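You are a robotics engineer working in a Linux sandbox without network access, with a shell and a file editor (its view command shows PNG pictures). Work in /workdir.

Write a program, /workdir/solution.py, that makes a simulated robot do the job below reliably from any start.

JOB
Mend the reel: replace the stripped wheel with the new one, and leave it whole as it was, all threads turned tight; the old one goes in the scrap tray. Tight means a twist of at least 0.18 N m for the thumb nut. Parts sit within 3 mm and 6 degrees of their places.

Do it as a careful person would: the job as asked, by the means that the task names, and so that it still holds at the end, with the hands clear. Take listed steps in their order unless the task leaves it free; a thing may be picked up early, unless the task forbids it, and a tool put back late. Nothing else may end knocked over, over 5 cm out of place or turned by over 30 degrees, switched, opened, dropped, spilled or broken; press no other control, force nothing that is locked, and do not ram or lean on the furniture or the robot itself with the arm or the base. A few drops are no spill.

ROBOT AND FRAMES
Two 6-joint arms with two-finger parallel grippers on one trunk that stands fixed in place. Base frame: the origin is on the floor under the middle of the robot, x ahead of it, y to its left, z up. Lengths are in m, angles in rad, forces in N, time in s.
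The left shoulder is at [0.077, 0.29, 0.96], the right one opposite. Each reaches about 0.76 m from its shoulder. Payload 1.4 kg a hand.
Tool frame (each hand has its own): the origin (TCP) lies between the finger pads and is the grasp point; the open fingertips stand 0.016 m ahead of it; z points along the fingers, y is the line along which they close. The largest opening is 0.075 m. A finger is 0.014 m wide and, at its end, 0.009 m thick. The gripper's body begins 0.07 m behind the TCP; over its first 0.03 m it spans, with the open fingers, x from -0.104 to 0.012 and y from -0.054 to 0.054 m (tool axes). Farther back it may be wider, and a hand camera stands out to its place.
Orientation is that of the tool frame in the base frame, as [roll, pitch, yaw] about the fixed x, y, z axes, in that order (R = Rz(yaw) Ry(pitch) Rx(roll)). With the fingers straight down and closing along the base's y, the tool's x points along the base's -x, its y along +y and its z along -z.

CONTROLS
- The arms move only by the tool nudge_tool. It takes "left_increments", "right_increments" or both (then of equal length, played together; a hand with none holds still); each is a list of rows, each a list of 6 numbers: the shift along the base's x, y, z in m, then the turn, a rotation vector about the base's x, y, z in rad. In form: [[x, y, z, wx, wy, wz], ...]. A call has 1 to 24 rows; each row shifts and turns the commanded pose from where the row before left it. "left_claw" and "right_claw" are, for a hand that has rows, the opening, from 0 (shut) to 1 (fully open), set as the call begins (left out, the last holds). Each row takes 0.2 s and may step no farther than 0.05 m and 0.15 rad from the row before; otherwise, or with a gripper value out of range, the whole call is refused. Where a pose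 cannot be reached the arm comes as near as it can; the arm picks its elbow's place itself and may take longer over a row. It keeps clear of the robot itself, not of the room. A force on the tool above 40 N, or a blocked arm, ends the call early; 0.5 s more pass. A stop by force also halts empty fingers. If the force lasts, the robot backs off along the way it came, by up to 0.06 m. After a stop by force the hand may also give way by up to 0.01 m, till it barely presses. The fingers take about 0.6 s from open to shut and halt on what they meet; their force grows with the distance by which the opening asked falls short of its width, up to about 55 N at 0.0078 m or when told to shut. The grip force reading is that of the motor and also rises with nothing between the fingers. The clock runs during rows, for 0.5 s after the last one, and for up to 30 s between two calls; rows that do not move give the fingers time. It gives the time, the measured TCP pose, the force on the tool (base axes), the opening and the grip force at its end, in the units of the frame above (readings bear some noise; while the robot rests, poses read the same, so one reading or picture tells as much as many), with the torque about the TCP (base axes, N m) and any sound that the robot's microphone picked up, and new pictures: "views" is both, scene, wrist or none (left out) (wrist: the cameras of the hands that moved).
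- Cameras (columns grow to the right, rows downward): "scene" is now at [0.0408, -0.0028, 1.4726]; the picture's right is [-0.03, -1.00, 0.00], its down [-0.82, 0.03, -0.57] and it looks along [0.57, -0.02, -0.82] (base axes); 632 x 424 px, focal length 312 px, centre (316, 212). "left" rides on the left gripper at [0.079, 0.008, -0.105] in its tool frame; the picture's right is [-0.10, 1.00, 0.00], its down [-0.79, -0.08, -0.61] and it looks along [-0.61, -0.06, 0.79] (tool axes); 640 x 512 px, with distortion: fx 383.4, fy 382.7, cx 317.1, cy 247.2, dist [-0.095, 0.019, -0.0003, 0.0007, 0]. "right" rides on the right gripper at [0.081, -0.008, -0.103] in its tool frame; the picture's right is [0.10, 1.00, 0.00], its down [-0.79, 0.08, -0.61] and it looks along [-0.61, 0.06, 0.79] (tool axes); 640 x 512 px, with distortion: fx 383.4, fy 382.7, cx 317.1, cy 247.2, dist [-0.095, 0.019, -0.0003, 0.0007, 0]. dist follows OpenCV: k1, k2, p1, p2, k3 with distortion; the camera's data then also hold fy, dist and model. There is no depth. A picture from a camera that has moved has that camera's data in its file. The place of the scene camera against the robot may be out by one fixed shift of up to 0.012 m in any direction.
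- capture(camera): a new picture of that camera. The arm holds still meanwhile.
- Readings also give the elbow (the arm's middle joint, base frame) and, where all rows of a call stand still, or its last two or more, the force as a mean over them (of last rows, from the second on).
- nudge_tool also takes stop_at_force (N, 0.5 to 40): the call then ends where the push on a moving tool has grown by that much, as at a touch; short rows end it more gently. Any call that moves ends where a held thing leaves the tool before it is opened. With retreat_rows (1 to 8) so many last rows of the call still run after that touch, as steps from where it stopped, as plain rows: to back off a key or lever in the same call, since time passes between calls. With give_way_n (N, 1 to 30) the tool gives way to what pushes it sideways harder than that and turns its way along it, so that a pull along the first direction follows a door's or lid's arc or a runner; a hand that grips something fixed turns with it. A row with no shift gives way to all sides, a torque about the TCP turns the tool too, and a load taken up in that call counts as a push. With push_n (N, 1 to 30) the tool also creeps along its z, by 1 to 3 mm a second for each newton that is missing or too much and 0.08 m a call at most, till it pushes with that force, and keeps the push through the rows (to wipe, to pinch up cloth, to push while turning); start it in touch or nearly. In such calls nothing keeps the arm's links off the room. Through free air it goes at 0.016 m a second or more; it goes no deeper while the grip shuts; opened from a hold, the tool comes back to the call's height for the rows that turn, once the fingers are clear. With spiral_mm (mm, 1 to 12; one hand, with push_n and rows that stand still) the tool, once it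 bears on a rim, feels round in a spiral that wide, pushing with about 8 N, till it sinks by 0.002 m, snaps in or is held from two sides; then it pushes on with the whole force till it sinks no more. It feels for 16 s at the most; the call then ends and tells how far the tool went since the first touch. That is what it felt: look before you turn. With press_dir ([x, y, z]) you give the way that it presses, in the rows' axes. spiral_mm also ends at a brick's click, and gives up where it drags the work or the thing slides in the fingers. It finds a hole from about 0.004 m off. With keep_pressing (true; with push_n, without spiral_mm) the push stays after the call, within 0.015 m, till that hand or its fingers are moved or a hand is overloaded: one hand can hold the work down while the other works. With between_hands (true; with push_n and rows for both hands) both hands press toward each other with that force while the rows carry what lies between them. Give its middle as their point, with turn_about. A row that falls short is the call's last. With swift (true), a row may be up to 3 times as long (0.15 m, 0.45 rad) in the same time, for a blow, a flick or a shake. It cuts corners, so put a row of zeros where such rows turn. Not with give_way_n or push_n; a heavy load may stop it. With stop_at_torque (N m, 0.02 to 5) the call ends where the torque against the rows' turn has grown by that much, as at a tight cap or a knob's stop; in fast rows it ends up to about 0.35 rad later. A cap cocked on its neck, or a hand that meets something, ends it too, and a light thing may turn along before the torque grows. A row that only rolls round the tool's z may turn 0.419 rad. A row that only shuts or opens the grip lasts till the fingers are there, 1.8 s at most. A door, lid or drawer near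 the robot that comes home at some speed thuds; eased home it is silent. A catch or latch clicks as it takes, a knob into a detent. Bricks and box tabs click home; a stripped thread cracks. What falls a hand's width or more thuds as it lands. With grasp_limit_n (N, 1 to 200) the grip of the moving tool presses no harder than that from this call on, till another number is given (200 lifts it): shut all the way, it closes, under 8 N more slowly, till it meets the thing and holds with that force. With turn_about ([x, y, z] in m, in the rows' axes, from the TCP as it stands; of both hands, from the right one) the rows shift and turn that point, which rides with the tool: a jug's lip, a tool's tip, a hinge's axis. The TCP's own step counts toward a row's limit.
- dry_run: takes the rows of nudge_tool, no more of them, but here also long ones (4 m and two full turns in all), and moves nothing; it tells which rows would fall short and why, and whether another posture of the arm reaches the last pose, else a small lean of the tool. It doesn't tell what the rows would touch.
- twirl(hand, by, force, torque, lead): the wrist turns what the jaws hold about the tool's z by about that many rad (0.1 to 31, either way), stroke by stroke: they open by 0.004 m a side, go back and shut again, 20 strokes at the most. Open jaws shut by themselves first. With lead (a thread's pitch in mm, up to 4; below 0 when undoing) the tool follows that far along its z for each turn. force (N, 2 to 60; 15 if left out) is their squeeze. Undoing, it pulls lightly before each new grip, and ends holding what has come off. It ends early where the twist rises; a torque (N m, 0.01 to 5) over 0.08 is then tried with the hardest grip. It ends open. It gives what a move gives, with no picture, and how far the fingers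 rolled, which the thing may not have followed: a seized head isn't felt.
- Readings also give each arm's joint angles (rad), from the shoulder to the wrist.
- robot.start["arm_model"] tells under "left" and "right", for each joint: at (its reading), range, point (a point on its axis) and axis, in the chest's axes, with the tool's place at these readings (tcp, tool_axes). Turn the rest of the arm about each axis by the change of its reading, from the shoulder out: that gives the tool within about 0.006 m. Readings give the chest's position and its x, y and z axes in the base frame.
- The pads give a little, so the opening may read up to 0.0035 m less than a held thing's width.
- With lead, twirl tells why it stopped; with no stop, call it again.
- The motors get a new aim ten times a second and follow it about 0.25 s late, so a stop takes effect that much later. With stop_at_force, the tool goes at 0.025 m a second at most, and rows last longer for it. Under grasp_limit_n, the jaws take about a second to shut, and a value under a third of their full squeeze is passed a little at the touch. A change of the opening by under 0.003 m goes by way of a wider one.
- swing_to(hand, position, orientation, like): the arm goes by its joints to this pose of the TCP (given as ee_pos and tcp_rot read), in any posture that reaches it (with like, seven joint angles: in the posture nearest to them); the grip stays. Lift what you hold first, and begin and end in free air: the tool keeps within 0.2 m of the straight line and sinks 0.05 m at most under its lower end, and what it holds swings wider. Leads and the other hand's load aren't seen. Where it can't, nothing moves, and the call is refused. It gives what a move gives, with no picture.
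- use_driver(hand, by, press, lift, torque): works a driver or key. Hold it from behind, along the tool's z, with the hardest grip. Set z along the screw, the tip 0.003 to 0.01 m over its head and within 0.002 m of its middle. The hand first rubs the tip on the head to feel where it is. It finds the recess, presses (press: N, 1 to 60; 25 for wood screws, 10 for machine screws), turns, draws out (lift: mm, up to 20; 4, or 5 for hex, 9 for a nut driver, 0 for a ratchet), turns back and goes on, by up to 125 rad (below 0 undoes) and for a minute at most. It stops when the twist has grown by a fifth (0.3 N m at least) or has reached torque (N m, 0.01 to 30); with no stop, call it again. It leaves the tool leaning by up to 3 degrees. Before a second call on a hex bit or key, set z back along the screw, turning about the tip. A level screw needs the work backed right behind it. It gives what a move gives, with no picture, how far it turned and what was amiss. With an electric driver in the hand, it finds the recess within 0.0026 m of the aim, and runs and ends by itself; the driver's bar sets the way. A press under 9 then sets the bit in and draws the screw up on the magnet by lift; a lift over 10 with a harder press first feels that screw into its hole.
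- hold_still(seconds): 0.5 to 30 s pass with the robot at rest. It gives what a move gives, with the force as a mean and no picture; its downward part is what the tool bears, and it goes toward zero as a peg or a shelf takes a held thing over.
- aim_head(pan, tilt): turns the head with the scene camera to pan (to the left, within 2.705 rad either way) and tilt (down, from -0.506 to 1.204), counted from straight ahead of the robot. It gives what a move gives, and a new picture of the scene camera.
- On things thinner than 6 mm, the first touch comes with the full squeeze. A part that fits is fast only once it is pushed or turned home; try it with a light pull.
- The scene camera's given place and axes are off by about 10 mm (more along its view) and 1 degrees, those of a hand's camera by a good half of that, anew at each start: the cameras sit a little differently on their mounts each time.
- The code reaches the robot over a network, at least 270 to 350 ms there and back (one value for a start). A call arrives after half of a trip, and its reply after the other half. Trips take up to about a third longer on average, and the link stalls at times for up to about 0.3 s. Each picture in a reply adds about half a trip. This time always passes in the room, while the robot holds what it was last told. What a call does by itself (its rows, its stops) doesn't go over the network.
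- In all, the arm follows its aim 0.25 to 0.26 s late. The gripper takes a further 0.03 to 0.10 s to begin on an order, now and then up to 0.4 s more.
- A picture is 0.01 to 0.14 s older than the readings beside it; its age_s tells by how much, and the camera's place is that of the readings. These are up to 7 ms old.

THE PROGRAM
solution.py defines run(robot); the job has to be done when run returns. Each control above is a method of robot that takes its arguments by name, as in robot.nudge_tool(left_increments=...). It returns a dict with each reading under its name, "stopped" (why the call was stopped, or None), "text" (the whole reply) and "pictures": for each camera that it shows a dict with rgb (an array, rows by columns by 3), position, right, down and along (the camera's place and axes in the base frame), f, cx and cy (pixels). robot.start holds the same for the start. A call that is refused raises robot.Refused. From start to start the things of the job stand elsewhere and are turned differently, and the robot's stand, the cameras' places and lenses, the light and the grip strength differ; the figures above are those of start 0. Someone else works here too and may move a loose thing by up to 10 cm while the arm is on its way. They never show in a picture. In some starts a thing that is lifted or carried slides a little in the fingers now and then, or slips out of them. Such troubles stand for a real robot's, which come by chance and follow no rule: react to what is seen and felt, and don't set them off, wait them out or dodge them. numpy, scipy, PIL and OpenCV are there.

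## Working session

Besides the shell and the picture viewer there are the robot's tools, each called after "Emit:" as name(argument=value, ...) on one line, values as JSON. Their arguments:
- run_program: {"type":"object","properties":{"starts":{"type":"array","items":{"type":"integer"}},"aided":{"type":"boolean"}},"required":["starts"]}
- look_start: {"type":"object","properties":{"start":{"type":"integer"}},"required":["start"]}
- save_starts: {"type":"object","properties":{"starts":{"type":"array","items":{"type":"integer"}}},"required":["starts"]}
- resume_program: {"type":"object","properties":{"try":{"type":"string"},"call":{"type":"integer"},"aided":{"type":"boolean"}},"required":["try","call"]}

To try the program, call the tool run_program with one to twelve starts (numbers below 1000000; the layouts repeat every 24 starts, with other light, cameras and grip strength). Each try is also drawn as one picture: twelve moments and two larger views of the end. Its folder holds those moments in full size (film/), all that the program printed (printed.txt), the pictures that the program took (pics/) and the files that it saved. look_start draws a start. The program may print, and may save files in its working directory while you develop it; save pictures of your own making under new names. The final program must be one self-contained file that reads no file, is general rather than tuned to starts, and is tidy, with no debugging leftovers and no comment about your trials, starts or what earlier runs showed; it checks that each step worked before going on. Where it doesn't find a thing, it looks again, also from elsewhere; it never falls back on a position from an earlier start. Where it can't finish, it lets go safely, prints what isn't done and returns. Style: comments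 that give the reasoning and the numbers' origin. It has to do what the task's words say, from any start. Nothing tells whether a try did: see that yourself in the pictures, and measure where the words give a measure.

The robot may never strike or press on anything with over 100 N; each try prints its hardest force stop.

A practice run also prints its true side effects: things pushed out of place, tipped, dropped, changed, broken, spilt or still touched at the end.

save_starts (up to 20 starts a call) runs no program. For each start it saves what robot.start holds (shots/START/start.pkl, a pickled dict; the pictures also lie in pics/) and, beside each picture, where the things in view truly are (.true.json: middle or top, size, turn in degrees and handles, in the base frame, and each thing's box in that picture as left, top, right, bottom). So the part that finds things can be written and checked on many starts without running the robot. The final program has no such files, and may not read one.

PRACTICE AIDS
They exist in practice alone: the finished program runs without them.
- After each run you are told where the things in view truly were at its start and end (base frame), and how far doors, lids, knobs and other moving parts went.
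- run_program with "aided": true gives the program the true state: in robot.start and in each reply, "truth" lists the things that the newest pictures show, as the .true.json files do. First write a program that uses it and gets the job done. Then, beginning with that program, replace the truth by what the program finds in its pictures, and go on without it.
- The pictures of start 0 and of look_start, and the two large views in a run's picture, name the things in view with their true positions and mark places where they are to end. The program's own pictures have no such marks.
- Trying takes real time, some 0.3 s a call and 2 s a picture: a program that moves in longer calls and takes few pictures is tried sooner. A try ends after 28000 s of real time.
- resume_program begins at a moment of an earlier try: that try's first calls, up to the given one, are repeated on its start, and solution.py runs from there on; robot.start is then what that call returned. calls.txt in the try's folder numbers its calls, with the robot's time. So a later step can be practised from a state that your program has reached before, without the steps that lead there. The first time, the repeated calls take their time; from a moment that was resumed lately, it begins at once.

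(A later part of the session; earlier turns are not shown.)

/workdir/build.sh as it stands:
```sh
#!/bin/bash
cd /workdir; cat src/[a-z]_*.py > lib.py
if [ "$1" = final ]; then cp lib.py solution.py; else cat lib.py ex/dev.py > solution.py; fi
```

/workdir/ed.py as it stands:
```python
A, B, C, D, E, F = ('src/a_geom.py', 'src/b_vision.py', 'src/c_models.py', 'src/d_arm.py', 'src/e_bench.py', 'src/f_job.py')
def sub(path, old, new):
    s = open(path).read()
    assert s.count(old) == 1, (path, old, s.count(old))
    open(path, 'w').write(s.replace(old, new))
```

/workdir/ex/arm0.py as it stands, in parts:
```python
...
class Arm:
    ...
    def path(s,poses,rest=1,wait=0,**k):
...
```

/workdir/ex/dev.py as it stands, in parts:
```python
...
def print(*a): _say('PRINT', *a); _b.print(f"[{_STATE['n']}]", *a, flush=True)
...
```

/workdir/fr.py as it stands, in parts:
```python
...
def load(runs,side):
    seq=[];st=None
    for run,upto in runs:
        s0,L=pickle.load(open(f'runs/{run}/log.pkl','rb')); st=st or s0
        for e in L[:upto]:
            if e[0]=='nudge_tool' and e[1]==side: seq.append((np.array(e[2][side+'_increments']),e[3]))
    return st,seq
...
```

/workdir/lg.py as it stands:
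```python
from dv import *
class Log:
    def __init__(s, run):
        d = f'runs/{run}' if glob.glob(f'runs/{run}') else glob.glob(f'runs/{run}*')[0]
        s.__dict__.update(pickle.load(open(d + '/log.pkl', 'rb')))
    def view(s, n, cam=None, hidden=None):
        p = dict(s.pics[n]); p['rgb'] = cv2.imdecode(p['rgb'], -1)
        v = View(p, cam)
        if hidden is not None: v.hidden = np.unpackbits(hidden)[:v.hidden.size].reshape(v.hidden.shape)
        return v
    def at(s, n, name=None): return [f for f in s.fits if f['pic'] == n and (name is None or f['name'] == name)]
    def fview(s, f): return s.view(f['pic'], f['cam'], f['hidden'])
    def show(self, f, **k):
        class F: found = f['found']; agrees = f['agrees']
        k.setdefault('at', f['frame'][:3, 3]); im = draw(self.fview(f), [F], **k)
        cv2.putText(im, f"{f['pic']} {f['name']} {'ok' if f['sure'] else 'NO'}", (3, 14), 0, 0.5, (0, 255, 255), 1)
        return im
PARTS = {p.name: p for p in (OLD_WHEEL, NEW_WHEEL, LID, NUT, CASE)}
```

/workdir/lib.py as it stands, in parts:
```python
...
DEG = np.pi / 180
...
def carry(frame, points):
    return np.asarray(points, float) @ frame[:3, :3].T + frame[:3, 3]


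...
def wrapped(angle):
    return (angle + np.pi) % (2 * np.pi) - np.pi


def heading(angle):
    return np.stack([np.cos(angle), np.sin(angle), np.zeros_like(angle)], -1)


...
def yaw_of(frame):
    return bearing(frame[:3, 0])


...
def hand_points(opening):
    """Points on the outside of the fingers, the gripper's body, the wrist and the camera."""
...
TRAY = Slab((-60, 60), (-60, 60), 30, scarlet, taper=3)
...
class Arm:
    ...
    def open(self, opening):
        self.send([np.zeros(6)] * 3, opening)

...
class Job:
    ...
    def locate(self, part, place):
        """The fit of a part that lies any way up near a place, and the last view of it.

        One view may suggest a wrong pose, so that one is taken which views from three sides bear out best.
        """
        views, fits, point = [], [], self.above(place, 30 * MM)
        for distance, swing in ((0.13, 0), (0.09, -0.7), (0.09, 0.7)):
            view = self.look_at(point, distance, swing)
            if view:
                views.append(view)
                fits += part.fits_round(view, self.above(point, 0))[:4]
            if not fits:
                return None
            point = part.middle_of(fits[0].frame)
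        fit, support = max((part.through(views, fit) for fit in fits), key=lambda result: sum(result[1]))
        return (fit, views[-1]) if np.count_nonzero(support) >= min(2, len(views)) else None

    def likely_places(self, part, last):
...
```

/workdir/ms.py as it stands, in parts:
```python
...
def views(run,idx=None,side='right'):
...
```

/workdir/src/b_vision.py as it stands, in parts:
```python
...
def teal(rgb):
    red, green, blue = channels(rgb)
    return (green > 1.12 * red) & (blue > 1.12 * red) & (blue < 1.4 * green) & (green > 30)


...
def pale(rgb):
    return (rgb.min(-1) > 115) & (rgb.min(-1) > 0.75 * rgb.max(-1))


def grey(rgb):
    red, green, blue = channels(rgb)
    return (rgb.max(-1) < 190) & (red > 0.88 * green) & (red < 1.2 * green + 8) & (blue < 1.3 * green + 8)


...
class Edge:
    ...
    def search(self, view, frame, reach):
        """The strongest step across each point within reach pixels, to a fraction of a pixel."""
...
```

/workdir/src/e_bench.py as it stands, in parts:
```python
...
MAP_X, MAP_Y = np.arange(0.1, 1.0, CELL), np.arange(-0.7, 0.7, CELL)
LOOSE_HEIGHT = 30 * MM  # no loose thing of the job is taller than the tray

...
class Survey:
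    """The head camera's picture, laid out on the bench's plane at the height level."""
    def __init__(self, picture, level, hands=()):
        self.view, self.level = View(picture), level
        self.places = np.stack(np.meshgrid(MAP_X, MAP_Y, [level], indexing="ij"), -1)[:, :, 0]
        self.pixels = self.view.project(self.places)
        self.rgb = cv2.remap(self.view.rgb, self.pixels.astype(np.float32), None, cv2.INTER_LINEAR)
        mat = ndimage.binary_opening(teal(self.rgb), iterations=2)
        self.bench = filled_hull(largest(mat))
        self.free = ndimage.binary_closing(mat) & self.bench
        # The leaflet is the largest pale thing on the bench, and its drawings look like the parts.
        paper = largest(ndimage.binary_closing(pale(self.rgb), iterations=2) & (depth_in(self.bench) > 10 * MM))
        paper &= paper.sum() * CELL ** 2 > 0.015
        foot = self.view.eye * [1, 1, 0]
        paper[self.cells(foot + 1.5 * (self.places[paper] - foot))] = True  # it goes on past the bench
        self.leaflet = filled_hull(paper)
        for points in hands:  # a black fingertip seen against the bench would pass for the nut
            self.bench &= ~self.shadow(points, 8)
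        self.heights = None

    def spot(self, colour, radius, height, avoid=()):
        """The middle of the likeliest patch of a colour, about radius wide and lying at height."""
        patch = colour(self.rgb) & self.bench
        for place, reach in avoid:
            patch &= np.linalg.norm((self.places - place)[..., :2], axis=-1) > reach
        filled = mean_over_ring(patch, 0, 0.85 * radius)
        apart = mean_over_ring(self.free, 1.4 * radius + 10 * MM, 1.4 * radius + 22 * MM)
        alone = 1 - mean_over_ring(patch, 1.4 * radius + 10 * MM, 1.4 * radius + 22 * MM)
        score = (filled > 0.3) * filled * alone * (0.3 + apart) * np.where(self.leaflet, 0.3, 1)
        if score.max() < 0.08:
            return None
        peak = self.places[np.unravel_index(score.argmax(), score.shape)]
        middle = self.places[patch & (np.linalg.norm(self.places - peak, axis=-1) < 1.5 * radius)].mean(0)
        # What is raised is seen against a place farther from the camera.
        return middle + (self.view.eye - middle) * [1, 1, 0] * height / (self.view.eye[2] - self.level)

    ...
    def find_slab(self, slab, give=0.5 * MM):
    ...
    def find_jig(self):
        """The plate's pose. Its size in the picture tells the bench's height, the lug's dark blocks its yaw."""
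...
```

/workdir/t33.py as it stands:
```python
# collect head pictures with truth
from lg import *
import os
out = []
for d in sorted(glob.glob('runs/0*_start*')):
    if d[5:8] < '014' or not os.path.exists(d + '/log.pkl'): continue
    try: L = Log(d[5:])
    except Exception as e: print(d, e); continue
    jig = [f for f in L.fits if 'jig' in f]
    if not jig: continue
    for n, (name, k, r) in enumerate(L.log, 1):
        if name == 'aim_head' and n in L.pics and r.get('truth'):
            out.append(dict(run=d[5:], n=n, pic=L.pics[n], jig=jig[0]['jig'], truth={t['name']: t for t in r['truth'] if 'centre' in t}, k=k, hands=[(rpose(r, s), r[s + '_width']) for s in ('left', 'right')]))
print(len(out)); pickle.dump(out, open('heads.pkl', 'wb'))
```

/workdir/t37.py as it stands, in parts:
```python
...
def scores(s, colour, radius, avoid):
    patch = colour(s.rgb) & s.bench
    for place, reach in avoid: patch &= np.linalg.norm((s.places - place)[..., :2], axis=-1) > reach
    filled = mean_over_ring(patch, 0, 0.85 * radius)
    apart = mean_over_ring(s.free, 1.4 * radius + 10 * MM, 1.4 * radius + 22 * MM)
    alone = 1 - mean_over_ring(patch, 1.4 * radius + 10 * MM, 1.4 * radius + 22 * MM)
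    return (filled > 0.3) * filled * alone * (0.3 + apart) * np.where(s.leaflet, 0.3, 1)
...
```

```bash
cd /workdir; cat > t38.py <<'EOF'
from lg import *
H = pickle.load(open('heads.pkl', 'rb'))
rows = []
for run, n in (('027_start1022', 250), ('029_start1047', 243), ('027_start1021', 229)):
    h = [h for h in H if h['run'] == run and h['n'] == n][0]
    p = dict(h['pic']); p['rgb'] = cv2.imdecode(p['rgb'], -1)
    s = Survey(p, h['jig'][2, 3], [carry(f, hand_points(w)) for f, w in h['hands']])
    crop = lambda a: cv2.resize(np.ascontiguousarray(a[20:220, 70:340][::-1, ::-1]).astype(np.uint8), None, fx=1.6, fy=1.6, interpolation=cv2.INTER_NEAREST)
    rows.append(np.hstack([crop(s.rgb), crop(np.where(grey(s.rgb)[..., None], [255, 255, 0], np.where(pale(s.rgb)[..., None], [0, 255, 0], s.rgb))), crop(s.free[..., None] * [255, 255, 255])]))
cv2.imwrite('tmp.png', np.vstack(rows)[..., ::-1])
EOF
python t38.py
```

```text
(no output)
```

View /workdir/tmp.png

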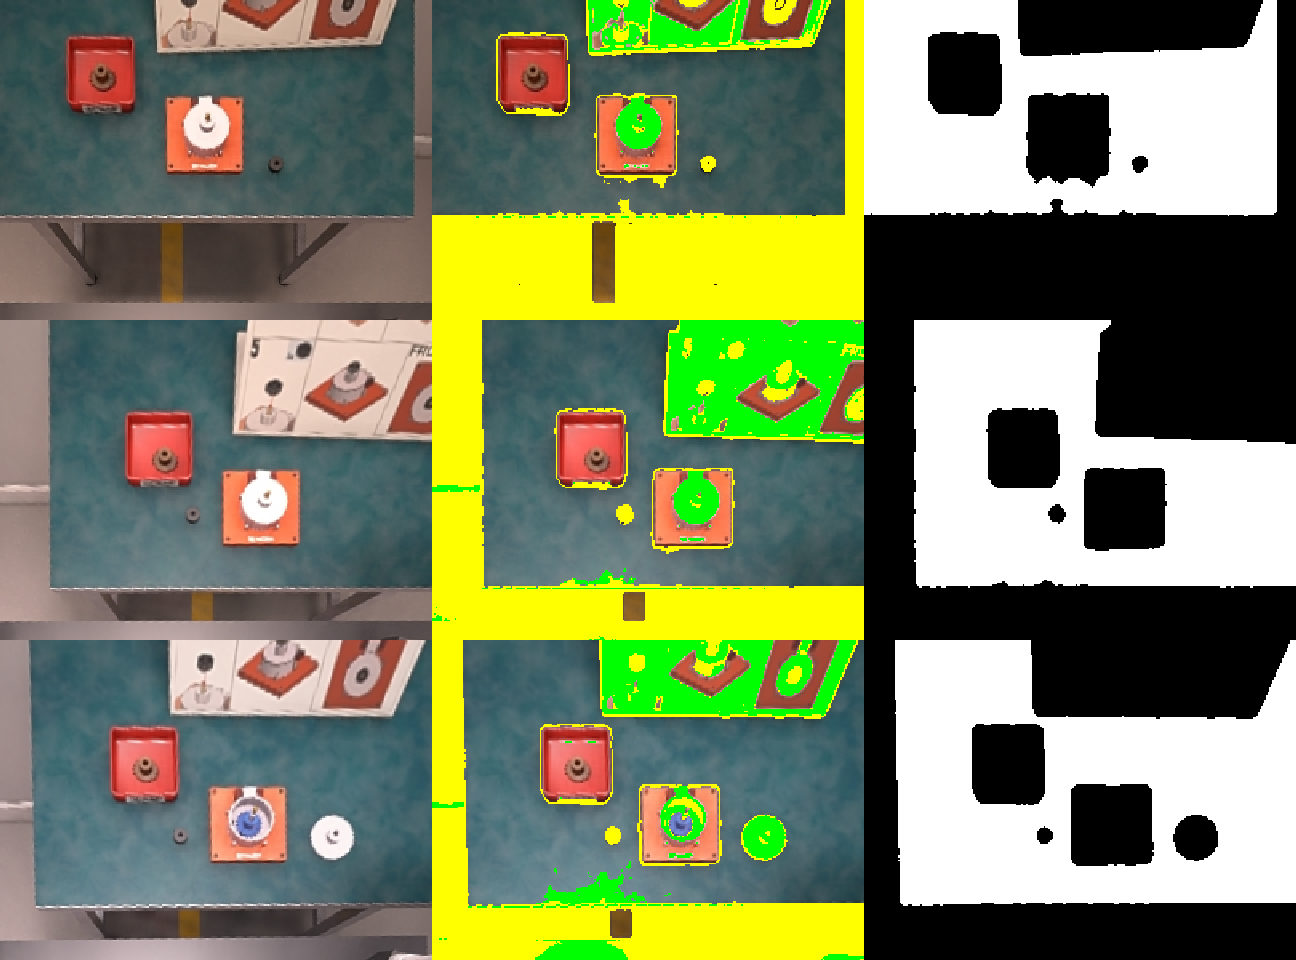

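```bash
cd /workdir; cat > t36.py <<'EOF'
from ed import *
sub(E, '''        self.rgb = cv2.remap(self.view.rgb, self.pixels.astype(np.float32), None, cv2.INTER_LINEAR)
''', '''        self.rgb = cv2.remap(self.view.rgb, self.pixels.astype(np.float32), None, cv2.INTER_LINEAR)
        if teal(self.rgb).any():  # takes out the camera's colour cast, in which the bench's sheen may look grey
            cast = np.median(self.rgb[teal(self.rgb)], 0) / BENCH_HUE
            self.rgb, self.view.rgb = (np.float32(rgb * cast[1] / cast) for rgb in (self.rgb, self.view.rgb))
''')
sub(E, '''LOOSE_HEIGHT =''', '''BENCH_HUE = np.array([0.63, 1, 1.09])  # red and blue against green, the mean over many pictures
LOOSE_HEIGHT =''')
sub(E, "patch = colour(self.rgb) & self.bench\n", "patch = colour(self.rgb) & self.bench & ~self.free\n")
EOF
python t36.py; sh build.sh; sed -i 's/patch = colour(s.rgb) & s.bench$/patch = colour(s.rgb) \& s.bench \& ~s.free/' t37.py; python t37.py
cat > t39.py <<'EOF'
# jig and tray in head pictures
from lg import *
H = pickle.load(open('heads.pkl', 'rb')); seen = set(); out = []; hue = []
for h in H:
    if h['run'][4:] in seen or h['n'] > 8: continue
    seen.add(h['run'][4:])
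    p = dict(h['pic']); p['rgb'] = cv2.imdecode(p['rgb'], -1)
    raw = p['rgb'].astype(np.float32); s = Survey(p, 0.75); jig = s.find_jig()
    c = np.median(s.view.at(raw, s.pixels[s.free]), 0); hue.append(c / c[1])
    if jig is None: print(h['run'], 'NO JIG'); continue
    s = Survey(p, jig[2, 3], [carry(f, hand_points(w)) for f, w in h['hands']]); tray = s.find_slab(TRAY)
    case = h['truth']['reel case']; yaw = np.radians(case['yaw'] + 90); post = np.array(case['centre']) - 0.011 * heading(np.float64(yaw))
    if tray is None: print(h['run'], 'NO TRAY'); continue
    tt = np.array(h['truth']['scrap tray']['centre'])
    out.append(np.r_[(jig[:3, 3] - h['jig'][:3, 3]) * 1000, wrapped(yaw_of(jig) - yaw) / DEG, ((tray[:3, 3] - jig[:3, 3]) - (tt - post))[:2] * 1000])
out = np.array(out); print(len(out), out.mean(0), out.std(0), np.abs(out).max(0)); print(np.mean(hue, 0), np.min(hue, 0), np.max(hue, 0))
EOF
python t39.py
```

```text
black 68
   0.52 0.45 027_start1021 260 [457.  26.]
   0.40 0.24 026_start1014 152 [538. 119.]
   0.55 0.33 029_start1045 239 [433.  26.]
   0.58 0.31 029_start1040 325 [463.  29.]
   0.84 0.42 021_start4 259 [538. -22.]
   1.00 0.48 026_start1011 350 [538.  38.]
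grey 68
   1.02 0.49 024_start1001 249 [ 691. -358.]
   1.01 0.47 026_start1011 350 [535.  47.]
   1.08 0.46 021_start6 276 [544. 152.]
   1.10 0.45 024_start19 244 [481.  50.]
   1.16 0.45 024_start17 269 [547.  56.]
   1.24 0.46 024_start9 248 [547.  95.]
reel lid 68
   1.13 0.30 018_start5 271 [ 559. -472.]
   1.16 0.32 029_start1010 218 [ 727. -151.]
   1.17 0.30 028_start1032 509 [ 718. -271.]
   1.17 0.30 021_start0 303 [ 700. -292.]
   1.17 0.28 021_start12 221 [685. -34.]
   1.18 0.28 028_start1029 419 [ 697. -451.]
new wheel 68
   0.82 0.00 029_start1044 184 [ 100. -700.]
   0.84 0.00 029_start1041 179 [ 100. -700.]
   0.85 0.00 027_start1017 172 [ 100. -700.]
   0.86 0.00 024_start9 174 [ 100. -700.]
   0.90 0.00 021_start12 186 [ 100. -700.]
   0.91 0.00 027_start1020 175 [ 100. -700.]Traceback (most recent call last):
  File "/workdir/t39.py", line 14, in <module>
    tt = np.array(h['truth']['scrap tray']['centre'])
                  ~~~~~~~~~~^^^^^^^^^^^^^^
KeyError: 'scrap tray'
```

```bash
cd /workdir; sed -i "s/if tray is None: print(h\['run'\], 'NO TRAY'); continue/if tray is None or 'scrap tray' not in h['truth']: print(h['run'], 'NO TRAY', tray is None); continue/" t39.py; python t39.py 2>&1 | tail -12
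```

```text
029_start1046 NO TRAY False
029_start1047 NO TRAY False
029_start1048 NO TRAY False
029_start1049 NO TRAY False
029_start1050 NO TRAY False
Traceback (most recent call last):
  File "/workdir/t39.py", line 16, in <module>
    out = np.array(out); print(len(out), out.mean(0), out.std(0), np.abs(out).max(0)); print(np.mean(hue, 0), np.min(hue, 0), np.max(hue, 0))
                                                                  ~~~~~~~~~~~~~~~^^^
ValueError: zero-size array to reduction operation maximum which has no identity
```

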